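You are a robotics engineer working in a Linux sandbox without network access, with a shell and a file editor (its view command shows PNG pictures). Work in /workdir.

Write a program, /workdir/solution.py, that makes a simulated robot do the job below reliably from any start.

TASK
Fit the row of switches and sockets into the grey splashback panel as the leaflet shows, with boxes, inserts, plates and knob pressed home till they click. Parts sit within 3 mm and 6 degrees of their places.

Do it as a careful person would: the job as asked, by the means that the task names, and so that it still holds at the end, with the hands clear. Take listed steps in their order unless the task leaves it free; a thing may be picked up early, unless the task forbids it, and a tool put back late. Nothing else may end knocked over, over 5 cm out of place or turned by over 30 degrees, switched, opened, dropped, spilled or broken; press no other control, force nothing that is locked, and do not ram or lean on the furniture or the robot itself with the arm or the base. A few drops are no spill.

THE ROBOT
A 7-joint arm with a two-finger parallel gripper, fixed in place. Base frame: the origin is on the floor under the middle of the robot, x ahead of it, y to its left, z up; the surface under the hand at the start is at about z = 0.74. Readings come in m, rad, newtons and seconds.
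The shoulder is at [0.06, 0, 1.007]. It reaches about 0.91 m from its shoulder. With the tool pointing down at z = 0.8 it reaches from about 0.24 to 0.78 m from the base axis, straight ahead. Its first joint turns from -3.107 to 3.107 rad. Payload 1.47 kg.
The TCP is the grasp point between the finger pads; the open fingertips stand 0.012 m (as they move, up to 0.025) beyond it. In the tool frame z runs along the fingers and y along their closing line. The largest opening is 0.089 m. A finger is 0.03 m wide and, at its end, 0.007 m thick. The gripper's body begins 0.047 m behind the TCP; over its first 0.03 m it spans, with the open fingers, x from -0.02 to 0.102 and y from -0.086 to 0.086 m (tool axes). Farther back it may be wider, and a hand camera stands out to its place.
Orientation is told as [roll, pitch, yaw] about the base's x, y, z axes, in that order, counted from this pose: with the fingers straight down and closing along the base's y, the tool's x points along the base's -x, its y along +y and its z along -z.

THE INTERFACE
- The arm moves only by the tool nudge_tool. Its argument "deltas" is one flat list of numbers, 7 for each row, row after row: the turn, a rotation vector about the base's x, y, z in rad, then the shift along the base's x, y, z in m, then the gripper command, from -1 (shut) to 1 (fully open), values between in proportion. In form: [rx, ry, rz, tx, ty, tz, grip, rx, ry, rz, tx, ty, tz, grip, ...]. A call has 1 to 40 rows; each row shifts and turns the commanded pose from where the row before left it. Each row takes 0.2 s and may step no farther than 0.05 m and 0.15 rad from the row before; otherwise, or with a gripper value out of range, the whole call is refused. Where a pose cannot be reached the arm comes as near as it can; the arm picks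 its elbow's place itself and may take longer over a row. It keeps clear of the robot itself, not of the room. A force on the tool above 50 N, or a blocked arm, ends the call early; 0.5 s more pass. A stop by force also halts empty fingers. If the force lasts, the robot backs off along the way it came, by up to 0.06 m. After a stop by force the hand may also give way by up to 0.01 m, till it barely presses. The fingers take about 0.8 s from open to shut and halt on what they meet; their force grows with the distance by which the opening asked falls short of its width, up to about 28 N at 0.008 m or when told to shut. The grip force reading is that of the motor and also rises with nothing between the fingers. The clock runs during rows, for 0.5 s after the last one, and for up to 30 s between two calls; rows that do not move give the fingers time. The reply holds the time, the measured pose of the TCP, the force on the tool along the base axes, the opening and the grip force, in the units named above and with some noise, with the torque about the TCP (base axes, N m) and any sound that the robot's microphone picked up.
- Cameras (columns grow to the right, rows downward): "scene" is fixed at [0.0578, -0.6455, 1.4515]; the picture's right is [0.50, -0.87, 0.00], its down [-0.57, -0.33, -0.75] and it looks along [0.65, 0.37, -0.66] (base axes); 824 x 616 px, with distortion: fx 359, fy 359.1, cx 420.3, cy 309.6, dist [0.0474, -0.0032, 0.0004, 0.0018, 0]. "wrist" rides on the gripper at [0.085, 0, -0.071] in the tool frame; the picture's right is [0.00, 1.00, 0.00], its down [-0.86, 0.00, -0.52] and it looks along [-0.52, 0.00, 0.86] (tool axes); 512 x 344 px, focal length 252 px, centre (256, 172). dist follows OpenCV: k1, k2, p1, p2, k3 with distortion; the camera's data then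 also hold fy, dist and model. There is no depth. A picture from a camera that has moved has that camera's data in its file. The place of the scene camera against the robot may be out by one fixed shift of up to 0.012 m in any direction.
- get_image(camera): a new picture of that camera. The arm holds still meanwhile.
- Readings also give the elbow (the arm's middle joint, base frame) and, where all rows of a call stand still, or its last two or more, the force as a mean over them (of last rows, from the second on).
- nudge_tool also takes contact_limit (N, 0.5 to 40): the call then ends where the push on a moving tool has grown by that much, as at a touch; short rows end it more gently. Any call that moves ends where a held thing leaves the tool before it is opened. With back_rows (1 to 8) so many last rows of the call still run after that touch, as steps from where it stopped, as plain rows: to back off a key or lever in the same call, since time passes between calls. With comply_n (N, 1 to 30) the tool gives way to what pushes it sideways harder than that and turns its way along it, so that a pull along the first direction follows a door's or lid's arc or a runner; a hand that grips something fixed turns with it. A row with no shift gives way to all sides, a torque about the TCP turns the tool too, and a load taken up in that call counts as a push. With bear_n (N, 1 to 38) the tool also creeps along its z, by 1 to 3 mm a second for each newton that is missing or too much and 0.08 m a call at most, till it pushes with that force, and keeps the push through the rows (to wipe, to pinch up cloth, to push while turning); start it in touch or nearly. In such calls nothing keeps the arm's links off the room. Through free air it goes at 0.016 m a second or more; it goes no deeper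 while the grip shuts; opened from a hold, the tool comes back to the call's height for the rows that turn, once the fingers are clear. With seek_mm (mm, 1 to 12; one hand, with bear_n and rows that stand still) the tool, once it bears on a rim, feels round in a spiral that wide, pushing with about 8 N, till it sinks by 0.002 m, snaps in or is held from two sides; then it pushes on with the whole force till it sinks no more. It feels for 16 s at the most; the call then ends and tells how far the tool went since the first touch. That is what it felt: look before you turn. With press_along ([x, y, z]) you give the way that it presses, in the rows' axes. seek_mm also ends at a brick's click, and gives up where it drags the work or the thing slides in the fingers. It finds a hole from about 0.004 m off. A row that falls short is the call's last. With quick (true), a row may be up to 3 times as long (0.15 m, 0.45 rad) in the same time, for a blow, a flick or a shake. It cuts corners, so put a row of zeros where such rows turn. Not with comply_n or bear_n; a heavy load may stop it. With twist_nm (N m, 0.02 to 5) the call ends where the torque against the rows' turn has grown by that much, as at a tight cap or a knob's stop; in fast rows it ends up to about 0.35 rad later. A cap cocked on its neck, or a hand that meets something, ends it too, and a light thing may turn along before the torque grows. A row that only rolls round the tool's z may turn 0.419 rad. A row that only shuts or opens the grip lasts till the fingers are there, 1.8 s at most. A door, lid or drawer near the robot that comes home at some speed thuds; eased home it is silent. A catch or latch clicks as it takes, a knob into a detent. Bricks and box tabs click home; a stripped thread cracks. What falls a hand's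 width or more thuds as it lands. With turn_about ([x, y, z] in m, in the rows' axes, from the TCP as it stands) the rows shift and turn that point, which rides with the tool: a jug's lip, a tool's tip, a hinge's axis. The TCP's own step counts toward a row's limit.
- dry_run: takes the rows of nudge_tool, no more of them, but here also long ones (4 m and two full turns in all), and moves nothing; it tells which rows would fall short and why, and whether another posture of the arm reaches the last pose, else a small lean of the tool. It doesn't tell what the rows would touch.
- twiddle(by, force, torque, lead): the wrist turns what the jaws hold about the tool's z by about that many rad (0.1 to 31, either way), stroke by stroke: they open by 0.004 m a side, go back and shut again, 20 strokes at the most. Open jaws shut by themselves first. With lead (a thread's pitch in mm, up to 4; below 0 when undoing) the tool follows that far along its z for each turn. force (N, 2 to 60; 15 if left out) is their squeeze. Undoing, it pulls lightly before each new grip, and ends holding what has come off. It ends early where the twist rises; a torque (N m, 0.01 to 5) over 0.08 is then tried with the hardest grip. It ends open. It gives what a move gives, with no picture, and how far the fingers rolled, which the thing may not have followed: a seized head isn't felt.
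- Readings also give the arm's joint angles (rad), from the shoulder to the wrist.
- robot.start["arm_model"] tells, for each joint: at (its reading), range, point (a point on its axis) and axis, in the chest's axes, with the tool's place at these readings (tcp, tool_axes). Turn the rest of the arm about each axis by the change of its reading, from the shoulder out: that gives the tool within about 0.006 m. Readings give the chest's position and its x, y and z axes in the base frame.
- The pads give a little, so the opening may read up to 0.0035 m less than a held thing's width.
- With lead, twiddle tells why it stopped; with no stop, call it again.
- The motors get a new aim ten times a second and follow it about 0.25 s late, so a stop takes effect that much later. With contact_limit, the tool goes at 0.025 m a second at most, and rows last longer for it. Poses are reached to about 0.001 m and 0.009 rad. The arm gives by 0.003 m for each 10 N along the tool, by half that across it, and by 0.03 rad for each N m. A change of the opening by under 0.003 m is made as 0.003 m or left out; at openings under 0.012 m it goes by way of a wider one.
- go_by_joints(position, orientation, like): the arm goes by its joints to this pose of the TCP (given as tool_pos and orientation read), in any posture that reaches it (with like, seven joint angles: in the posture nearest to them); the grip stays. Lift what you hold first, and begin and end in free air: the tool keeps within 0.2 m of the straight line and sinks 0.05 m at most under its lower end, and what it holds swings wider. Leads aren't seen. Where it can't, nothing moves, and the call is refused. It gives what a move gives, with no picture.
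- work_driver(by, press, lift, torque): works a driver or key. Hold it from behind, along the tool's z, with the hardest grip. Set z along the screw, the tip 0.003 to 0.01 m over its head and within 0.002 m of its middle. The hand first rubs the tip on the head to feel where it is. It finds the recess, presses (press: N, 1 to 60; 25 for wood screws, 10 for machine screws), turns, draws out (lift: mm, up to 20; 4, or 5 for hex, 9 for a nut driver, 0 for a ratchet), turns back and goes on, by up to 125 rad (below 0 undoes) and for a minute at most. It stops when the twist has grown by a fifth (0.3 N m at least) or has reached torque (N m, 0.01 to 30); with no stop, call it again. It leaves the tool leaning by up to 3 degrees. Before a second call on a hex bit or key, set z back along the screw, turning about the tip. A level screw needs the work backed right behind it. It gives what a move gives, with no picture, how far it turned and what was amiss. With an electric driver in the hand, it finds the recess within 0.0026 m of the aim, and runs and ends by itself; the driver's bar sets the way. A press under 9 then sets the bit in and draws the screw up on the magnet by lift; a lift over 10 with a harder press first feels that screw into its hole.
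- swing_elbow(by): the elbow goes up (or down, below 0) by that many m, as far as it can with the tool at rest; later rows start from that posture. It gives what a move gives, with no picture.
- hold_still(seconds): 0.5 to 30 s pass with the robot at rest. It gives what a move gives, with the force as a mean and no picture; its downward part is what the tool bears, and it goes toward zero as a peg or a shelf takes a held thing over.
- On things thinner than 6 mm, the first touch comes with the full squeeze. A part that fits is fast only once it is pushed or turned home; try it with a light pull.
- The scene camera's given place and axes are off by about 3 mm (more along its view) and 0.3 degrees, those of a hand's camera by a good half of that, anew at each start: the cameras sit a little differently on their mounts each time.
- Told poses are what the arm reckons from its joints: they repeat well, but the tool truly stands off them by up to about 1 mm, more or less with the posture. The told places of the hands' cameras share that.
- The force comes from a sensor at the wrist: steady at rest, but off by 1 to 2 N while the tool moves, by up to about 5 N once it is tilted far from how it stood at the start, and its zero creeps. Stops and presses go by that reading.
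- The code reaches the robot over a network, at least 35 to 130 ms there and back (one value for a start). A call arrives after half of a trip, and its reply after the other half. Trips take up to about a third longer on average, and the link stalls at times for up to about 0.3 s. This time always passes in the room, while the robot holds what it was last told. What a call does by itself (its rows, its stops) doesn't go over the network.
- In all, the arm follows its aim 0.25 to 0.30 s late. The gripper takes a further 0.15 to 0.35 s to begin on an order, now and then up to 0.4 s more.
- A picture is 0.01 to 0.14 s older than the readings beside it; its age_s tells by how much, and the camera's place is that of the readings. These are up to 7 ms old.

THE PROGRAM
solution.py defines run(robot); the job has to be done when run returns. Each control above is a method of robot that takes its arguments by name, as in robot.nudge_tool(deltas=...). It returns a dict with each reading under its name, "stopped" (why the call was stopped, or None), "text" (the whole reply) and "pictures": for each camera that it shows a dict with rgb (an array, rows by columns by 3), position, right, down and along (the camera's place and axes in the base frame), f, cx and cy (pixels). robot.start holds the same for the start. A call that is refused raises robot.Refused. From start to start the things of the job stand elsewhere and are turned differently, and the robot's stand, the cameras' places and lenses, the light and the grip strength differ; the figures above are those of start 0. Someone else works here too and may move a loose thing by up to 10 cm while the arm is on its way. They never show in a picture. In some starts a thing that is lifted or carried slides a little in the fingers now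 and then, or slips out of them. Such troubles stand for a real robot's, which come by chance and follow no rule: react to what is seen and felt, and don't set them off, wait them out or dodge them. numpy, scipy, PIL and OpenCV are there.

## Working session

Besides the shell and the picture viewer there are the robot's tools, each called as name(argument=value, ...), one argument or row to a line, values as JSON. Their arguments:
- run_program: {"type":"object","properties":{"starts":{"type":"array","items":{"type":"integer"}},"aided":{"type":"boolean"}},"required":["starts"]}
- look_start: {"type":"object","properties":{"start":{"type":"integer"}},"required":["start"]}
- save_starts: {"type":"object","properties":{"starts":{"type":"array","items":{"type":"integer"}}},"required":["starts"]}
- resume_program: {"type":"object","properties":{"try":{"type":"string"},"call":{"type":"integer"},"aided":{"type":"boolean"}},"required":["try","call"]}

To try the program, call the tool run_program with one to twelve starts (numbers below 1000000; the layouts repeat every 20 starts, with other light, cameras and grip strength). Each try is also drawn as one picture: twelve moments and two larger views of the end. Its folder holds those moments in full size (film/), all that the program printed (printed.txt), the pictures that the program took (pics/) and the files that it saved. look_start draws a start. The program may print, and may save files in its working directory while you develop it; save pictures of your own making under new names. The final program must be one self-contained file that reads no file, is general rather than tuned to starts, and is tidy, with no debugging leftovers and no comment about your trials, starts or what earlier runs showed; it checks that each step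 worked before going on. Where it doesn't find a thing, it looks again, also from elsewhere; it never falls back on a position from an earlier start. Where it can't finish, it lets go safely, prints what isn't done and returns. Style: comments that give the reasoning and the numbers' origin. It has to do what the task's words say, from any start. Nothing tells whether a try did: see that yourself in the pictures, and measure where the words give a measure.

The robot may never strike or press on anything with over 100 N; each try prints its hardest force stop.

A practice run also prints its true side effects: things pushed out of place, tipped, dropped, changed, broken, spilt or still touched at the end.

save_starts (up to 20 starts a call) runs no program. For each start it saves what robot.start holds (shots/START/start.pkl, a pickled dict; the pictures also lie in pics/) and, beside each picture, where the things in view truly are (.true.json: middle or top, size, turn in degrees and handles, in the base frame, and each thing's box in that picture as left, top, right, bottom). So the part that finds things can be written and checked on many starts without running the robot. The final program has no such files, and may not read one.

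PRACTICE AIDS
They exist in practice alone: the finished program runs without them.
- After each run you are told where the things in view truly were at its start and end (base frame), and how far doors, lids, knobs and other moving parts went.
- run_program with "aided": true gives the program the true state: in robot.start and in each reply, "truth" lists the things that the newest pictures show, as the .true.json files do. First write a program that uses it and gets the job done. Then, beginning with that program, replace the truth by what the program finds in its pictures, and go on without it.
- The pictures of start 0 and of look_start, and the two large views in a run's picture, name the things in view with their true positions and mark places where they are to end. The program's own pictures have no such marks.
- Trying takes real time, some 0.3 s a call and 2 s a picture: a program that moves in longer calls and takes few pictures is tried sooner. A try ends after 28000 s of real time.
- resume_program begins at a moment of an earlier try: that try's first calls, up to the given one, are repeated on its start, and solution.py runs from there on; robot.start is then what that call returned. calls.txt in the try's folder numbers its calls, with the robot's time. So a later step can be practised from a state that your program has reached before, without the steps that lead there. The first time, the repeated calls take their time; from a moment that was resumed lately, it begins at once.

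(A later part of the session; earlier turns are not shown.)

run_program(
  starts=[420,421,422,423,424,425,426,427,428,429],
)

```text
start 420: the program ran to its end; ended at 135 s after 59 calls; force stops 0; side effects: none; picture: runs/119_start420/film.png
truly, at the start (base frame, m): cover frame middle [0.384, 0.033, 0.746], turned -95.0 degrees; flush box middle [0.519, -0.008, 0.758], turned -122.0 degrees; flush box middle [0.516, 0.375, 0.758], turned 100.0 degrees; flush box middle [0.635, 0.045, 0.758], turned -59.0 degrees; flush box middle [0.413, 0.492, 0.758], turned -12.0 degrees; red light switch insert middle [0.446, -0.273, 0.758], turned -26.0 degrees; blue dimmer insert middle [0.547, -0.537, 0.766], turned -105.0 degrees; black socket insert middle [0.373, -0.502, 0.758], turned 64.0 degrees; green aerial insert middle [0.67, -0.36, 0.758], turned -58.0 degrees; rocker plate middle [0.627, -0.198, 0.748], turned -144.0 degrees; dimmer plate middle [0.603, 0.256, 0.746], turned -2.0 degrees; socket plate middle [0.336, -0.274, 0.748], turned 175.0 degrees; aerial plate middle [0.705, 0.352, 0.748], turned 26.0 degrees; dimmer knob middle [0.478, -0.458, 0.747], turned -111.0 degrees
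truly, at the end (base frame, m): cover frame middle [0.384, 0.033, 0.746], turned -95.0 degrees; flush box middle [0.519, -0.008, 0.758], turned -122.0 degrees; flush box middle [0.516, 0.375, 0.758], turned 100.0 degrees; flush box middle [0.635, 0.045, 0.758], turned -59.0 degrees; flush box middle [0.413, 0.492, 0.758], turned -12.0 degrees; red light switch insert middle [0.446, -0.273, 0.758], turned -26.0 degrees; blue dimmer insert middle [0.547, -0.537, 0.766], turned -105.0 degrees; black socket insert middle [0.373, -0.502, 0.758], turned 64.0 degrees; green aerial insert middle [0.67, -0.36, 0.758], turned -58.0 degrees; rocker plate middle [0.627, -0.198, 0.748], turned -144.0 degrees; dimmer plate middle [0.603, 0.256, 0.746], turned -2.0 degrees; socket plate middle [0.336, -0.274, 0.748], turned 175.0 degrees; aerial plate middle [0.705, 0.352, 0.748], turned 26.0 degrees; dimmer knob middle [0.478, -0.458, 0.747], turned -111.0 degrees; leaflet middle [0.842, -0.033, 0.873], turned -98.0 degrees
a box lies under the board, and its flange is wider than the holes
Not fitted: box, box, box, box, red insert, blue insert, black insert, green insert, cover frame, rocker plate, dimmer plate, socket plate, aerial plate, knob

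start 421: the program ran to its end; ended at 871 s after 462 calls; force stops 0; side effects: none; picture: runs/119_start421/film.png
truly, at the start (base frame, m): cover frame middle [0.412, 0.21, 0.746], turned -49.0 degrees; flush box middle [0.472, 0.493, 0.758], turned 139.0 degrees; flush box middle [0.121, 0.448, 0.758], turned 28.0 degrees; flush box middle [0.286, 0.511, 0.758], turned -76.0 degrees; flush box middle [0.166, 0.556, 0.758], turned 8.0 degrees; red light switch insert middle [0.594, 0.368, 0.758], turned 33.0 degrees; blue dimmer insert middle [0.552, 0.053, 0.766], turned -146.0 degrees; black socket insert middle [0.661, 0.156, 0.758], turned 3.0 degrees; green aerial insert middle [0.683, -0.056, 0.758], turned -44.0 degrees; rocker plate middle [0.719, 0.268, 0.748], turned 106.0 degrees; dimmer plate middle [0.36, 0.602, 0.746], turned -25.0 degrees; socket plate middle [0.901, 0.075, 0.748], turned -131.0 degrees; aerial plate middle [0.273, 0.679, 0.748], turned -81.0 degrees; dimmer knob middle [0.749, -0.119, 0.747], turned 155.0 degrees; leaflet middle [0.636, 0.58, 0.873], turned -47.0 degrees
truly, at the end (base frame, m): cover frame middle [0.487, 0.317, 0.803], turned -45.0 degrees; rocker plate middle [0.411, 0.392, 0.812], turned -45.0 degrees; dimmer plate middle [0.461, 0.342, 0.81], turned -45.0 degrees; socket plate middle [0.512, 0.292, 0.812], turned -44.0 degrees; aerial plate middle [0.562, 0.241, 0.812], turned -45.0 degrees; dimmer knob middle [0.461, 0.342, 0.824], turned -151.0 degrees; leaflet middle [0.636, 0.58, 0.873], turned -47.0 degrees
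the blue insert has slipped out of the fingers
the cover frame has slipped out of the fingers
the socket plate has slipped out of the fingers
All parts are fitted.

start 422: the program ran to its end; ended at 819 s after 440 calls; force stops 0; side effects: none; picture: runs/119_start422/film.png
truly, at the start (base frame, m): cover frame middle [0.377, 0.16, 0.746], turned -39.0 degrees; flush box middle [0.219, 0.317, 0.758], turned -40.0 degrees; flush box middle [0.117, 0.376, 0.758], turned -49.0 degrees; flush box middle [0.264, 0.405, 0.758], turned 141.0 degrees; flush box middle [0.176, 0.46, 0.758], turned -25.0 degrees; red light switch insert middle [0.541, -0.053, 0.758], turned 103.0 degrees; blue dimmer insert middle [0.769, -0.045, 0.766], turned 70.0 degrees; black socket insert middle [0.651, 0.287, 0.758], turned 133.0 degrees; green aerial insert middle [0.704, -0.144, 0.758], turned 64.0 degrees; rocker plate middle [0.677, 0.022, 0.748], turned 154.0 degrees; dimmer plate middle [0.258, 0.684, 0.746], turned -119.0 degrees; socket plate middle [0.609, 0.127, 0.748], turned 0.0 degrees; aerial plate middle [0.263, 0.563, 0.748], turned -65.0 degrees; dimmer knob middle [0.718, 0.127, 0.747], turned 150.0 degrees; leaflet middle [0.69, 0.492, 0.873], turned -42.0 degrees
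truly, at the end (base frame, m): cover frame middle [0.451, 0.281, 0.803], turned 135.0 degrees; rocker plate middle [0.376, 0.357, 0.812], turned -45.0 degrees; dimmer plate middle [0.426, 0.307, 0.81], turned -135.0 degrees; socket plate middle [0.476, 0.256, 0.812], turned -45.0 degrees; aerial plate middle [0.526, 0.206, 0.812], turned -45.0 degrees; dimmer knob middle [0.426, 0.307, 0.824], turned -176.0 degrees; leaflet middle [0.69, 0.492, 0.873], turned -42.0 degrees
the cover frame has slipped out of the fingers
All parts are fitted.

start 423: the program ran to its end; ended at 827 s after 480 calls; force stops 0; side effects: none; picture: runs/119_start423/film.png
truly, at the start (base frame, m): cover frame middle [0.306, 0.281, 0.746], turned -47.0 degrees; flush box middle [0.141, 0.434, 0.758], turned -90.0 degrees; flush box middle [0.002, 0.585, 0.758], turned 70.0 degrees; flush box middle [0.466, 0.51, 0.758], turned 39.0 degrees; flush box middle [0.241, 0.59, 0.758], turned -12.0 degrees; red light switch insert middle [0.662, -0.072, 0.758], turned 21.0 degrees; blue dimmer insert middle [0.508, 0.109, 0.766], turned -76.0 degrees; black socket insert middle [0.64, 0.169, 0.758], turned 170.0 degrees; green aerial insert middle [0.588, 0.03, 0.758], turned -33.0 degrees; rocker plate middle [0.641, 0.336, 0.748], turned 172.0 degrees; dimmer plate middle [0.389, 0.571, 0.746], turned 13.0 degrees; socket plate middle [0.788, 0.319, 0.748], turned -166.0 degrees; aerial plate middle [0.332, 0.661, 0.748], turned 28.0 degrees; dimmer knob middle [0.727, 0.012, 0.747], turned -178.0 degrees
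truly, at the end (base frame, m): cover frame middle [0.452, 0.352, 0.803], turned -45.0 degrees; blue dimmer insert middle [0.426, 0.377, 0.801], turned -45.0 degrees; rocker plate middle [0.376, 0.427, 0.812], turned -45.0 degrees; dimmer plate middle [0.426, 0.377, 0.81], turned -45.0 degrees; socket plate middle [0.476, 0.327, 0.812], turned 135.0 degrees; aerial plate middle [0.526, 0.277, 0.812], turned -45.0 degrees; dimmer knob middle [0.732, 0.053, 0.747], turned -175.0 degrees
the knob does not sit in the fingers as it should
the knob does not sit in the fingers as it should
the knob does not sit in the fingers as it should
the knob does not sit in the fingers as it should
the knob does not sit in the fingers as it should
the knob does not sit in the fingers as it should
the knob does not sit in the fingers as it should
the knob does not sit in the fingers as it should
giving up after eight attempts
Not fitted: knob

start 424: the program ran to its end; ended at 704 s after 379 calls; force stops 0; side effects: none; picture: runs/119_start424/film.png
truly, at the start (base frame, m): cover frame middle [0.309, 0.232, 0.746], turned -44.0 degrees; flush box middle [0.431, 0.452, 0.758], turned 41.0 degrees; flush box middle [0.006, 0.522, 0.758], turned 167.0 degrees; flush box middle [0.229, 0.567, 0.758], turned -75.0 degrees; flush box middle [0.103, 0.44, 0.758], turned 126.0 degrees; red light switch insert middle [0.478, 0.082, 0.758], turned -19.0 degrees; blue dimmer insert middle [0.524, 0.37, 0.766], turned -62.0 degrees; black socket insert middle [0.749, 0.044, 0.758], turned 39.0 degrees; green aerial insert middle [0.536, -0.021, 0.758], turned -94.0 degrees; rocker plate middle [0.644, 0.102, 0.748], turned -32.0 degrees; dimmer plate middle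 [0.379, 0.545, 0.746], turned -37.0 degrees; socket plate middle [0.7, 0.187, 0.748], turned -150.0 degrees; aerial plate middle [0.179, 0.691, 0.748], turned -104.0 degrees; dimmer knob middle [0.545, 0.235, 0.747], turned -118.0 degrees
truly, at the end (base frame, m): cover frame middle [0.38, 0.352, 0.803], turned -45.0 degrees; rocker plate middle [0.305, 0.427, 0.812], turned -45.0 degrees; dimmer plate middle [0.355, 0.377, 0.81], turned -45.0 degrees; socket plate middle [0.406, 0.327, 0.812], turned -45.0 degrees; aerial plate middle [0.456, 0.277, 0.812], turned 135.0 degrees; dimmer knob middle [0.355, 0.377, 0.824], turned -25.0 degrees; leaflet middle [0.545, 0.644, 0.873], turned -47.0 degrees
All parts are fitted.

start 425: the program ran to its end; ended at 803 s after 434 calls; force stops 0; side effects: none; picture: runs/119_start425/film.png
truly, at the start (base frame, m): cover frame middle [0.272, 0.281, 0.746], turned -45.0 degrees; flush box middle [0.057, 0.448, 0.758], turned -92.0 degrees; flush box middle [-0.036, 0.537, 0.758], turned -30.0 degrees; flush box middle [0.416, 0.482, 0.758], turned 136.0 degrees; flush box middle [0.245, 0.546, 0.758], turned -124.0 degrees; red light switch insert middle [0.554, 0.338, 0.758], turned 143.0 degrees; blue dimmer insert middle [0.418, 0.081, 0.766], turned -77.0 degrees; black socket insert middle [0.6, 0.209, 0.758], turned -175.0 degrees; green aerial insert middle [0.496, -0.021, 0.758], turned 69.0 degrees; rocker plate middle [0.735, 0.283, 0.748], turned -133.0 degrees; dimmer plate middle [0.052, 0.635, 0.746], turned -119.0 degrees; socket plate middle [0.749, 0.107, 0.748], turned -151.0 degrees; aerial plate middle [0.213, 0.788, 0.748], turned 4.0 degrees; dimmer knob middle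 [0.562, 0.038, 0.747], turned -160.0 degrees
truly, at the end (base frame, m): cover frame middle [0.38, 0.352, 0.803], turned -45.0 degrees; rocker plate middle [0.305, 0.427, 0.812], turned -45.0 degrees; dimmer plate middle [0.355, 0.377, 0.81], turned -135.0 degrees; socket plate middle [0.406, 0.327, 0.812], turned -45.0 degrees; aerial plate middle [0.456, 0.277, 0.812], turned -45.0 degrees; dimmer knob middle [0.355, 0.377, 0.824], turned -119.0 degrees; leaflet middle [0.61, 0.592, 0.873], turned -48.0 degrees
All parts are fitted.

start 426: the program ran to its end; ended at 769 s after 441 calls; force stops 0; side effects: none; picture: runs/119_start426/film.png
truly, at the start (base frame, m): cover frame middle [0.399, 0.234, 0.746], turned -49.0 degrees; flush box middle [0.192, 0.384, 0.758], turned -128.0 degrees; flush box middle [0.077, 0.542, 0.758], turned 150.0 degrees; flush box middle [0.168, 0.591, 0.758], turned 35.0 degrees; flush box middle [0.277, 0.619, 0.758], turned -140.0 degrees; red light switch insert middle [0.622, 0.406, 0.758], turned -164.0 degrees; blue dimmer insert middle [0.597, 0.056, 0.766], turned -124.0 degrees; black socket insert middle [0.645, 0.156, 0.758], turned 150.0 degrees; green aerial insert middle [0.696, -0.003, 0.758], turned -27.0 degrees; rocker plate middle [0.838, 0.084, 0.748], turned -105.0 degrees; dimmer plate middle [0.37, 0.515, 0.746], turned -120.0 degrees; socket plate middle [0.748, 0.19, 0.748], turned -54.0 degrees; aerial plate middle [0.243, 0.467, 0.748], turned 5.0 degrees; dimmer knob middle [0.777, -0.096, 0.747], turned -150.0 degrees
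truly, at the end (base frame, m): cover frame middle [0.487, 0.317, 0.803], turned -45.0 degrees; rocker plate middle [0.411, 0.392, 0.812], turned -45.0 degrees; dimmer plate middle [0.461, 0.342, 0.81], turned 135.0 degrees; socket plate middle [0.512, 0.292, 0.812], turned -45.0 degrees; aerial plate middle [0.562, 0.241, 0.812], turned -45.0 degrees; dimmer knob middle [0.461, 0.342, 0.824], turned -99.0 degrees; leaflet middle [0.698, 0.577, 0.873], turned -41.0 degrees
the black insert has slipped out of the fingers
the fingers did not take the green insert as they should
All parts are fitted.

start 427: the program ran to its end; ended at 851 s after 451 calls; force stops 0; side effects: none; picture: runs/119_start427/film.png
truly, at the start (base frame, m): cover frame middle [0.437, 0.261, 0.746], turned -48.0 degrees; flush box middle [0.201, 0.443, 0.758], turned -41.0 degrees; flush box middle [0.267, 0.655, 0.758], turned 41.0 degrees; flush box middle [0.497, 0.542, 0.758], turned 49.0 degrees; flush box middle [0.077, 0.603, 0.758], turned 168.0 degrees; red light switch insert middle [0.668, 0.212, 0.758], turned 147.0 degrees; blue dimmer insert middle [0.604, 0.095, 0.766], turned -147.0 degrees; black socket insert middle [0.825, 0.268, 0.758], turned 72.0 degrees; green aerial insert middle [0.856, 0.09, 0.758], turned -105.0 degrees; rocker plate middle [0.726, 0.109, 0.748], turned -18.0 degrees; dimmer plate middle [0.421, 0.655, 0.746], turned -97.0 degrees; socket plate middle [0.789, -0.069, 0.748], turned 4.0 degrees; aerial plate middle [0.279, 0.516, 0.748], turned 3.0 degrees; dimmer knob middle [0.732, 0.005, 0.747], turned -44.0 degrees
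truly, at the end (base frame, m): cover frame middle [0.487, 0.388, 0.803], turned -45.0 degrees; green aerial insert middle [0.562, 0.312, 0.793], turned -45.0 degrees; rocker plate middle [0.411, 0.463, 0.812], turned -45.0 degrees; dimmer plate middle [0.461, 0.413, 0.81], turned -135.0 degrees; socket plate middle [0.512, 0.362, 0.812], turned 135.0 degrees; aerial plate middle [0.562, 0.312, 0.812], turned -45.0 degrees; dimmer knob middle [0.461, 0.413, 0.824], turned 1.0 degrees; leaflet middle [0.659, 0.666, 0.873], turned -46.0 degrees
the cover frame has slipped out of the fingers
All parts are fitted.

start 428: the program ran to its end; ended at 703 s after 397 calls; force stops 0; side effects: none; picture: runs/119_start428/film.png
truly, at the start (base frame, m): cover frame middle [0.293, 0.235, 0.746], turned -43.0 degrees; flush box middle [0.076, 0.43, 0.758], turned 96.0 degrees; flush box middle [-0.004, 0.699, 0.758], turned -171.0 degrees; flush box middle [0.247, 0.543, 0.758], turned -151.0 degrees; flush box middle [0.376, 0.506, 0.758], turned -139.0 degrees; red light switch insert middle [0.5, 0.156, 0.758], turned -47.0 degrees; blue dimmer insert middle [0.539, -0.046, 0.766], turned 19.0 degrees; black socket insert middle [0.689, -0.018, 0.758], turned -130.0 degrees; green aerial insert middle [0.729, 0.157, 0.758], turned 82.0 degrees; rocker plate middle [0.481, 0.044, 0.748], turned 105.0 degrees; dimmer plate middle [0.322, 0.618, 0.746], turned -141.0 degrees; socket plate middle [0.637, 0.271, 0.748], turned -144.0 degrees; aerial plate middle [0.173, 0.626, 0.748], turned -33.0 degrees; dimmer knob middle [0.637, 0.125, 0.747], turned -105.0 degrees; leaflet middle [0.641, 0.509, 0.873], turned -48.0 degrees
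truly, at the end (base frame, m): cover frame middle [0.381, 0.352, 0.803], turned -45.0 degrees; rocker plate middle [0.305, 0.427, 0.812], turned -45.0 degrees; dimmer plate middle [0.355, 0.377, 0.81], turned -135.0 degrees; socket plate middle [0.406, 0.327, 0.812], turned -45.0 degrees; aerial plate middle [0.456, 0.277, 0.812], turned -45.0 degrees; dimmer knob middle [0.355, 0.377, 0.824], turned -71.0 degrees; leaflet middle [0.641, 0.509, 0.873], turned -48.0 degrees
All parts are fitted.

start 429: the program ran to its end; ended at 988 s after 544 calls; force stops 0; side effects: none; picture: runs/119_start429/film.png
truly, at the start (base frame, m): cover frame middle [0.277, 0.226, 0.746], turned -50.0 degrees; flush box middle [0.122, 0.393, 0.758], turned -62.0 degrees; flush box middle [0.181, 0.537, 0.758], turned 121.0 degrees; flush box middle [0.291, 0.766, 0.758], turned -124.0 degrees; flush box middle [0.104, 0.777, 0.758], turned 35.0 degrees; red light switch insert middle [0.523, 0.202, 0.758], turned -119.0 degrees; blue dimmer insert middle [0.623, 0.121, 0.766], turned -132.0 degrees; black socket insert middle [0.747, 0.167, 0.758], turned 109.0 degrees; green aerial insert middle [0.451, 0.055, 0.758], turned -38.0 degrees; rocker plate middle [0.488, 0.457, 0.748], turned -116.0 degrees; dimmer plate middle [0.347, 0.578, 0.746], turned -22.0 degrees; socket plate middle [0.588, 0.33, 0.748], turned 160.0 degrees; aerial plate middle [0.14, 0.662, 0.748], turned 91.0 degrees; dimmer knob middle [0.562, 0.042, 0.747], turned 18.0 degrees
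truly, at the end (base frame, m): cover frame middle [0.345, 0.387, 0.803], turned -45.0 degrees; rocker plate middle [0.27, 0.463, 0.812], turned -45.0 degrees; dimmer plate middle [0.32, 0.413, 0.81], turned -45.0 degrees; socket plate middle [0.37, 0.362, 0.812], turned -45.0 degrees; aerial plate middle [0.42, 0.312, 0.812], turned 135.0 degrees; dimmer knob middle [0.32, 0.413, 0.824], turned 64.0 degrees; leaflet middle [0.55, 0.639, 0.873], turned -47.0 degrees
the socket plate has slipped out of the fingers
the knob has slipped out of the fingers
the fingers did not take the knob as they should
the fingers did not take the knob as they should
the knob does not sit in the fingers as it should
All parts are fitted.
```

```bash
cd /workdir; ls runs/119_start423/ runs/119_start423/pics | head -100; cat runs/119_start423/printed.txt
```

```text
runs/119_start423/:
calls.txt
film
film.png
pics
printed.txt
solution.py

runs/119_start423/pics:
000_scene.json
000_scene.png
000_wrist.json
000_wrist.png
005_wrist.json
005_wrist.png
007_wrist.json
007_wrist.png
010_wrist.json
010_wrist.png
012_wrist.json
012_wrist.png
015_wrist.json
015_wrist.png
017_wrist.json
017_wrist.png
020_wrist.json
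020_wrist.png
029_wrist.json
029_wrist.png
032_wrist.json
032_wrist.png
035_wrist.json
035_wrist.png
038_wrist.json
038_wrist.png
040_wrist.json
040_wrist.png
043_wrist.json
043_wrist.png
046_wrist.json
046_wrist.png
049_wrist.json
049_wrist.png
052_wrist.json
052_wrist.png
055_wrist.json
055_wrist.png
058_wrist.json
058_wrist.png
061_wrist.json
061_wrist.png
063_wrist.json
063_wrist.png
066_wrist.json
066_wrist.png
068_wrist.json
068_wrist.png
070_wrist.json
070_wrist.png
073_wrist.json
073_wrist.png
075_wrist.json
075_wrist.png
102_wrist.json
102_wrist.png
125_wrist.json
125_wrist.png
150_wrist.json
150_wrist.png
170_wrist.json
170_wrist.png
177_wrist.json
177_wrist.png
201_wrist.json
201_wrist.png
207_wrist.json
207_wrist.png
227_wrist.json
227_wrist.png
233_wrist.json
233_wrist.png
254_wrist.json
254_wrist.png
260_wrist.json
260_wrist.png
279_wrist.json
279_wrist.png
286_wrist.json
286_wrist.png
305_wrist.json
305_wrist.png
311_wrist.json
311_wrist.png
331_wrist.json
331_wrist.png
337_wrist.json
337_wrist.png
355_wrist.json
355_wrist.png
368_wrist.json
the knob does not sit in the fingers as it should
the knob does not sit in the fingers as it should
the knob does not sit in the fingers as it should
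the knob does not sit in the fingers as it should
the knob does not sit in the fingers as it should
the knob does not sit in the fingers as it should
the knob does not sit in the fingers as it should
the knob does not sit in the fingers as it should
giving up after eight attempts
Not fitted: knob
```

```bash
cd /workdir; wc -l src/*; cat src/60_fit.py
```

```text
   53 src/00_head.py
  209 src/10_arm.py
  215 src/20_parts.py
  294 src/30_vision.py
   59 src/35_measure.py
  101 src/37_stray.py
  192 src/40_bench.py
  309 src/50_handle.py
  186 src/55_cavity.py
  248 src/60_fit.py
 1866 total
# ---------------------------------------------------------------------------------------------
# Fitting.
# ---------------------------------------------------------------------------------------------
# The leaflet's steps in order, with each part's place in the row from left to right.
STEPS = [*[(BOX, x) for x in SLOTS], *zip(INSERTS, SLOTS), (FRAME, 0.0), *zip(PLATES, SLOTS),
         (KNOB, SLOTS[1])]


class Fitter(Retriever):
    def measure_held(self, goal):
        """Looks at the part in the fingers over bare bench, so that it stands out: just above
        where it lay, or else in front of the panel."""
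        arm, kind = self.arm, self.held.kind
        held = Thing(CLOSE_UP.get(kind, kind), self.held.p, self.held.R)
        if held.moved(arm.p, arm.R).p[2] < TABLE + 0.02:
            arm.rise(0.045, step=0.02)
            self.check_hold()
        else:
            R = self.fitting_axes(held, goal)
            front = PANEL.half[1] + np.min(kind.half) + 0.005
            self.travel(goal.world([0.0, -front, 0.1 - kind.fit.seat]) - R @ held.p, R)
        view = self.look()
        view.show_between_fingers()

        def fitted(guess, shifts, turns, reaches):
            freedom = np.r_[np.abs(held.R.T) @ shifts, np.abs(held.R.T) @ turns]
            return view.fit(guess.moved(arm.p, arm.R), freedom, reaches=reaches)

        # Mostly it sits as it was gripped; else it has slid along the pads or turned between them.
        # The knob's disc does not show a slant clearly enough to go by.  A frame that was moved
        # just before the grip may hang by the next bar.
        best = fitted(held, [0.0015, 0.0003, 0.0003], [0.005] * 3, (5, 4, 2.5, 1.5, 1.5))
        enough, pivot = best.match + 0.15, tip_length(arm.opening) * UP
        bars = (0.0, PITCH, -PITCH) if kind is FRAME else (0.0,)
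        pitches = (0.0,) if kind.round else (0.0, 0.12, -0.12)
        for bar, slid, pitch in product(bars, (0.0, 0.004), pitches):
            if best.match > 0.72:
                break
            guess = Thing(held.kind, held.world([bar, 0.0, 0.0]) + slid * UP - pivot, held.R)
            thing = fitted(guess.moved(pivot, rot([0, pitch, 0])), [0.002, 0.0004, 0.0015],
                           [0.01, 0.005 if kind.round else 0.04, 0.01], (9, 6, 4, 2.5, 1.5, 1.5))
            if thing.match > max(best.match, enough):
                best = thing
        log('  match', best.match, enough - 0.15)
        if best.match < 0.48:           # a part in a sound grip matches by 0.55 to 0.9
            raise Trouble(f"the {kind.name} does not sit in the fingers as it should")
        # Its marks confirm which way round it is; only clear ones overrule what was seen before.
        ways = Thing(kind, best.p, best.R).ways_round(kind)
        thing = max(ways, key=lambda way: view.likeness(way) + 0.4 * (way is ways[0]))
        self.held = thing.seen_from(arm.p, arm.R)
        if twist_of(goal.p, self.fitting_axes(self.held, goal)) > TWIST_LIMIT:
            raise Trouble(f"in this grip the {kind.name} cannot be turned the right way round")

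    def come_round(self):
        """Brings a part that lay well forward into line with the row, a part's width off the
        board.  It then crosses the board's end and not its front edge, from which it could tumble
        off the bench if it fell."""
        arm = self.arm
        x, y, _ = self.panel.local(self.held.moved(arm.p, arm.R).p)
        if y < -0.03 and abs(x) > PANEL.half[0]:
            p = arm.aim[0] + self.panel.R @ [np.clip(x, -0.26, 0.26) - x, -y, 0.0]
            self.travel(p, rot_z(azimuth(p) - azimuth(arm.p)) @ arm.aim[1], descend=False)

    def lower_in(self, goal, spread):
        """Lowers the held part into its place; tells whether it went in.  The clearances are
        about 0.5 mm, and a push sideways would tip the part or unseat the one below.  So where
        it lands on the rim it is lifted and tried, lightly, at the next spot of a spiral."""
        arm, fit = self.arm, goal.kind.fit
        R = self.fitting_axes(self.held, goal)
        seated = goal.p - R @ self.held.p
        above = seated + (fit.rim + 0.002 - fit.seat) * UP
        poses = [(above + spread * np.sqrt(n / 6) * unit(2.4 * n), R) for n in range(1, 8)]
        twists = (0.024, -0.024) if goal.kind in PLATES else ()

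        def level():
            return arm.p[2] - seated[2] + fit.seat

        self.travel(above, R)
        arm.settle(above, R)
        while poses:
            # After a touch the arm aims at where it was pushed to: going on follows a chamfer.
            before = np.inf
            while fit.release + 0.001 < level() < before - 0.0007:
                before = level()
                if before > fit.rim - 0.008:
                    arm.feel_down(before - max(fit.release, fit.rim - 0.01), step=0.001)
                else:
                    arm.feel_down(before - fit.release, limit=5.0, step=0.002)
                try:
                    self.check_hold()
                except Trouble:
                    if self.held:
                        raise
                    return True         # it fell over its place: a touch will tell how it lies
                log('   try', len(poses), (goal.local(self.held.moved(arm.p, arm.R).p) + fit.seat * UP) * 1e3, turn_between(R, arm.R)[2] * 1e3)
            if level() < fit.caught:
                return True
            lifted = at_height(arm.p, above[2])
            if level() < fit.caught + 0.001:
                # A plate that wedges on its insert's chamfer is about centred.  But an insert can
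                # latch 2 degrees askew, and the plate takes up only about one of them.
                poses, twists = [(lifted, rot_z(twist) @ R) for twist in twists] + poses, ()
            arm.follow([(lifted, arm.R), poses.pop(0)], step=0.01)
        arm.rise(0.01)
        return False

    def touch(self, pad, high):
        """Feels how far the face under the fingertips stands above `pad`.  A part that stands
        more than `high` has caught on an edge: it is rubbed about until it drops."""
        arm = self.arm
        arm.feel_down(arm.tip_height - pad[2] + 0.005, step=0.001 if self.held else 0.003)
        for radius in (0.002, 0.003, 0.0045):
            log('  touch', (arm.tip_height - pad[2]) * 1e3)
            if arm.tip_height - pad[2] < high:
                break
            arm.rub(radius)
        return arm.tip_height - pad[2]

    def press_home(self, goal):
        """Presses on the part's middle, harder step by step, until it has clicked and so has
        anything under it that came loose.  Gives how high it then stands above its seat, and
        whether that is home: unlatched, a part stands 1.3 mm higher."""
        arm, fit = self.arm, goal.kind.fit
        wanted, before = sum(thing.kind is not FRAME for thing in {*self.fitted, goal}), arm.clicks
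        pad = goal.world([0.0, 0.0, fit.pad])
        clear = goal.p[2] + goal.kind.height + 0.012
        if self.held is None:           # in a held box the fingertips are on its floor already
            arm.rise(max(clear - arm.tip_height, 0.0))
            arm.set_opening(fit.spread)
            R = tool_axes(arm.heading)  # upright: a finger's corner would press off the middle
            arm.follow([(at_height(pad, arm.p[2]), R),
                        (pad + (0.012 + tip_length(fit.spread)) * UP, R)], step=0.01)
        proud = self.touch(pad, 0.005 if self.held else 0.003)
        if -0.003 < proud < 0.008:
            proud = arm.press((22.0, 30.0, 38.0), lambda: arm.clicks >= wanted) - pad[2]
        log('  proud', proud * 1e3, arm.clicks, wanted)
        if self.held is None:
            arm.rise(max(clear - arm.tip_height, 0.0))
        return proud, abs(proud) < (0.002 if arm.clicks >= min(wanted, before + 1) else 0.0006)

    def settle_frame(self, goal):
        """The frame has no catch: it drops over the inserts' metal plates, or else rests 4 mm
        higher on them.  Feels its ends in turn; tells whether both are down."""
        arm, down = self.arm, []
        arm.set_opening(0.0)
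        for x in (-0.141, 0.141) * 3:
            pad = goal.world([x, 0.0, FRAME.height])
            self.travel(pad + (0.016 + tip_length(0.0)) * UP, tool_axes(goal.yaw + np.pi / 2))
            down.append(abs(self.touch(pad, 0.0014)) < 0.0014)
            arm.rise(0.015)
            if down[-2:] == [True, True]:
                return True
        return False

    def take_back(self, goal, proud):
        """Lifts a part that has not gone home off its place, to start afresh with it."""
        thing = Thing(goal.kind, goal.p + proud * UP, goal.R)
        width = goal.kind.fit.width
        p, R = self.grip_pose(thing, width, self.arm.heading - goal.yaw, 0.0, 0.0)
        self.grip(thing, Grasp(p, R, width, width + 0.009, True, False))
        self.arm.rise(0.02, step=0.004)

    def fit_part(self, goal):
        kind = goal.kind
        self.fetch(goal)
        # A part may slide in the fingers at any time, so it is measured anew for each search.
        for spread in (0.001, 0.0014, 0.002):
            if kind is not BOX:
                self.measure_held(goal)
            self.come_round()
            if self.lower_in(goal, spread):
                break
        else:
            raise Trouble(f"the {kind.name} does not go in")
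        if self.held and kind is not BOX:
            self.let_go()
        if kind is FRAME:
            if not self.settle_frame(goal):
                self.last_seen[kind] = goal.p
                raise Trouble("the cover frame has not gone down over the inserts")
        else:
            for _ in range(2):
                proud, home = self.press_home(goal)
                if home:
                    break
            else:
                if self.held is None:
                    self.take_back(goal, proud)
                raise Trouble(f"the {kind.name} did not click home")
            if self.held:
                self.let_go()
        self.fitted.append(goal)

    def persist(self, step, *args):
        """Does a step, and starts it afresh whenever it goes wrong in a way that may be mended."""
        for _ in range(8):
            try:
                if self.held:
                    self.lay_aside()
                return step(*args)
            except Missing:
                raise
            except Trouble as trouble:
                print(trouble)
        raise Missing("giving up after eight attempts")

    def press_again(self):
        """Where a catch was heard to let go and not to take again, presses all of the row."""
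        for goal in self.fitted[-len(PLATES) - 1:]:
            if self.arm.clicks < len(STEPS) - 1 and goal.kind is not PLATES[1]:
                self.travel(goal.p + 0.07 * UP, tool_axes(goal.yaw + np.pi / 2))
                self.press_home(goal)
        if self.arm.clicks < len(STEPS) - 1:        # every part but the frame has a catch
            raise Missing("not every catch was heard to take")

    def do_job(self):
        self.persist(self.measure_panel)
        self.persist(self.survey)
        self.persist(self.clear_cavity)
        for kind, x in STEPS:
            self.persist(self.fit_part,
                         Thing(kind, self.panel.world([x, 0.0, kind.fit.seat]), self.panel.R))
        self.persist(self.press_again)

    def withdraw(self):
        """Puts down whatever is still held and lifts the hand clear."""
        arm = self.arm
        arm.wait(0.2)
        try:
            if self.held:
                self.lay_aside()
        except Trouble:
            if self.held:
                arm.feel_down(arm.tip_height - TABLE)
                self.let_go()
        arm.rise(max(TABLE + 0.2 - arm.p[2], 0.0))
        arm.set_opening(MAX_OPENING)


def run(robot):
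    fitter = Fitter(robot)
    try:
        fitter.do_job()
    except (Trouble, robot.Refused) as trouble:
        print(trouble)
    fitter.withdraw()
    left = [kind.name for kind, _ in STEPS[len(fitter.fitted):]]
    print("Not fitted: " + ", ".join(left) if left else "All parts are fitted.")
```

```bash
cd /workdir; ls runs/119_start423/pics | tail -60 | grep png | tr '\n' ' '; sed -n '345,400p' runs/119_start423/calls.txt | cut -c1-150; cat tmp/mk.sh tmp/final.sh; ls tmp | tr '\n' ' '
```

```text
233_wrist.png 254_wrist.png 260_wrist.png 279_wrist.png 286_wrist.png 305_wrist.png 311_wrist.png 331_wrist.png 337_wrist.png 355_wrist.png 368_wrist.png 374_wrist.png 393_wrist.png 399_wrist.png 415_wrist.png 421_wrist.png 430_wrist.png 436_wrist.png 444_wrist.png 450_wrist.png 459_wrist.png 465_wrist.png 473_wrist.png 480_wrist.png 488_wrist.png 494_wrist.png 502_wrist.png 509_wrist.png 517_wrist.png 523_wrist.png 345 625.5 s nudge_tool
346 629.1 s nudge_tool
347 629.1 s get_image
348 630.8 s nudge_tool
349 632.1 s nudge_tool
350 635.1 s nudge_tool
351 637.1 s nudge_tool
352 638.5 s nudge_tool
353 638.5 s get_image
354 644.6 s nudge_tool
355 645.4 s nudge_tool
356 647.6 s nudge_tool
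357 648.9 s nudge_tool
358 650.1 s nudge_tool
359 650.9 s nudge_tool
360 652.7 s nudge_tool
361 653.7 s nudge_tool
362 655.6 s nudge_tool
363 657.0 s nudge_tool
364 658.2 s nudge_tool
365 659.0 s nudge_tool
366 660.7 s nudge_tool
367 664.0 s nudge_tool
368 664.1 s get_image
369 665.8 s nudge_tool
370 667.0 s nudge_tool
371 670.0 s nudge_tool
372 671.4 s nudge_tool
373 672.6 s nudge_tool
374 672.7 s get_image
375 674.4 s nudge_tool
376 677.0 s nudge_tool
377 678.8 s nudge_tool
378 680.0 s nudge_tool
379 681.4 s nudge_tool
380 683.1 s nudge_tool
381 684.5 s nudge_tool
382 684.5 s get_image
383 686.1 s nudge_tool
384 687.3 s nudge_tool
385 690.3 s nudge_tool
386 692.3 s nudge_tool
387 693.5 s nudge_tool
388 693.5 s get_image
389 694.9 s nudge_tool
390 697.5 s nudge_tool
391 699.3 s nudge_tool
392 700.5 s nudge_tool
393 701.9 s nudge_tool
394 703.5 s nudge_tool
395 704.9 s nudge_tool
396 705.0 s get_image
397 706.7 s nudge_tool
398 707.9 s nudge_tool
399 711.0 s nudge_tool
400 712.4 s nudge_tool
#!/bin/bash
# usage: mk.sh [-r RUN CALL] [experiment.py ...] -> solution.py = library + harness (+ experiment)
cd /workdir
cat src/[0-8]*.py tmp/dev.py > solution.py
if [ "$1" = "-r" ]; then echo "_RESUME=('$2',$3)" >> solution.py; shift 3; fi
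if [ $# -gt 0 ]; then cat "$@" >> solution.py; fi
python3 -c "import ast;ast.parse(open('/workdir/solution.py').read())"
#!/bin/bash
# builds the final solution.py: the sources without their logging lines
cd /workdir; python3 - <<'P'
import glob,re
parts=[]
for f in sorted(glob.glob('src/[0-8]*.py')):
    L=[l for l in open(f).read().split('\n') if not re.match(r"\s*(log\(|_snap\(|for k in \{t\.kind)",l)]
    parts.append('\n'.join(L).strip('\n'))
open('solution.py','w').write('\n\n\n'.join(parts)+'\n')
P
python3 -c "import ast;ast.parse(open('/workdir/solution.py').read())"
55_old.py L R Z a.png b.png cal.pkl collect.py data.py dev.py e1.py e10.py e11.py e12.py e13.py e14.py e15.py e16.py e17.py e18.py e19.py e2.py e20.py e21.py e22.py e23.py e24.py e25.py e26.py e27.py e28.py e29.py e3.py e30.py e31.py e32.py e33.py e34.py e35.py e36.py e4.py e40.py e41.py e42.py e43.py e44.py e45.py e5.py e6.py e60.py e61.py e7.py e8.py e9.py ex.py exlib.py final.sh final_v1.py final_v2.py final_v3.py handfit.py kin.py lay.png lay.py lib.py lib0.py m.png m0.png m1.png m2.png m3.png m4.png mk.sh mont.py o1.py o2.py o3.py o4.py o5.py o6.py pp.png pp.py pp1.png pq.py q.py q1.py q10.py q11.py q12.py q2.py q3.py q4.py q5.py q6.py q7.py q8.py q9.py show.py src_0102a src_0102b src_0102c src_0102d src_0102e stat.py t1.py t10.py t11.py t2.py t3.py t4.py t5.py t6.py t7.py t8.py t9.py t_util.py trap.py truth.py v.py 
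```

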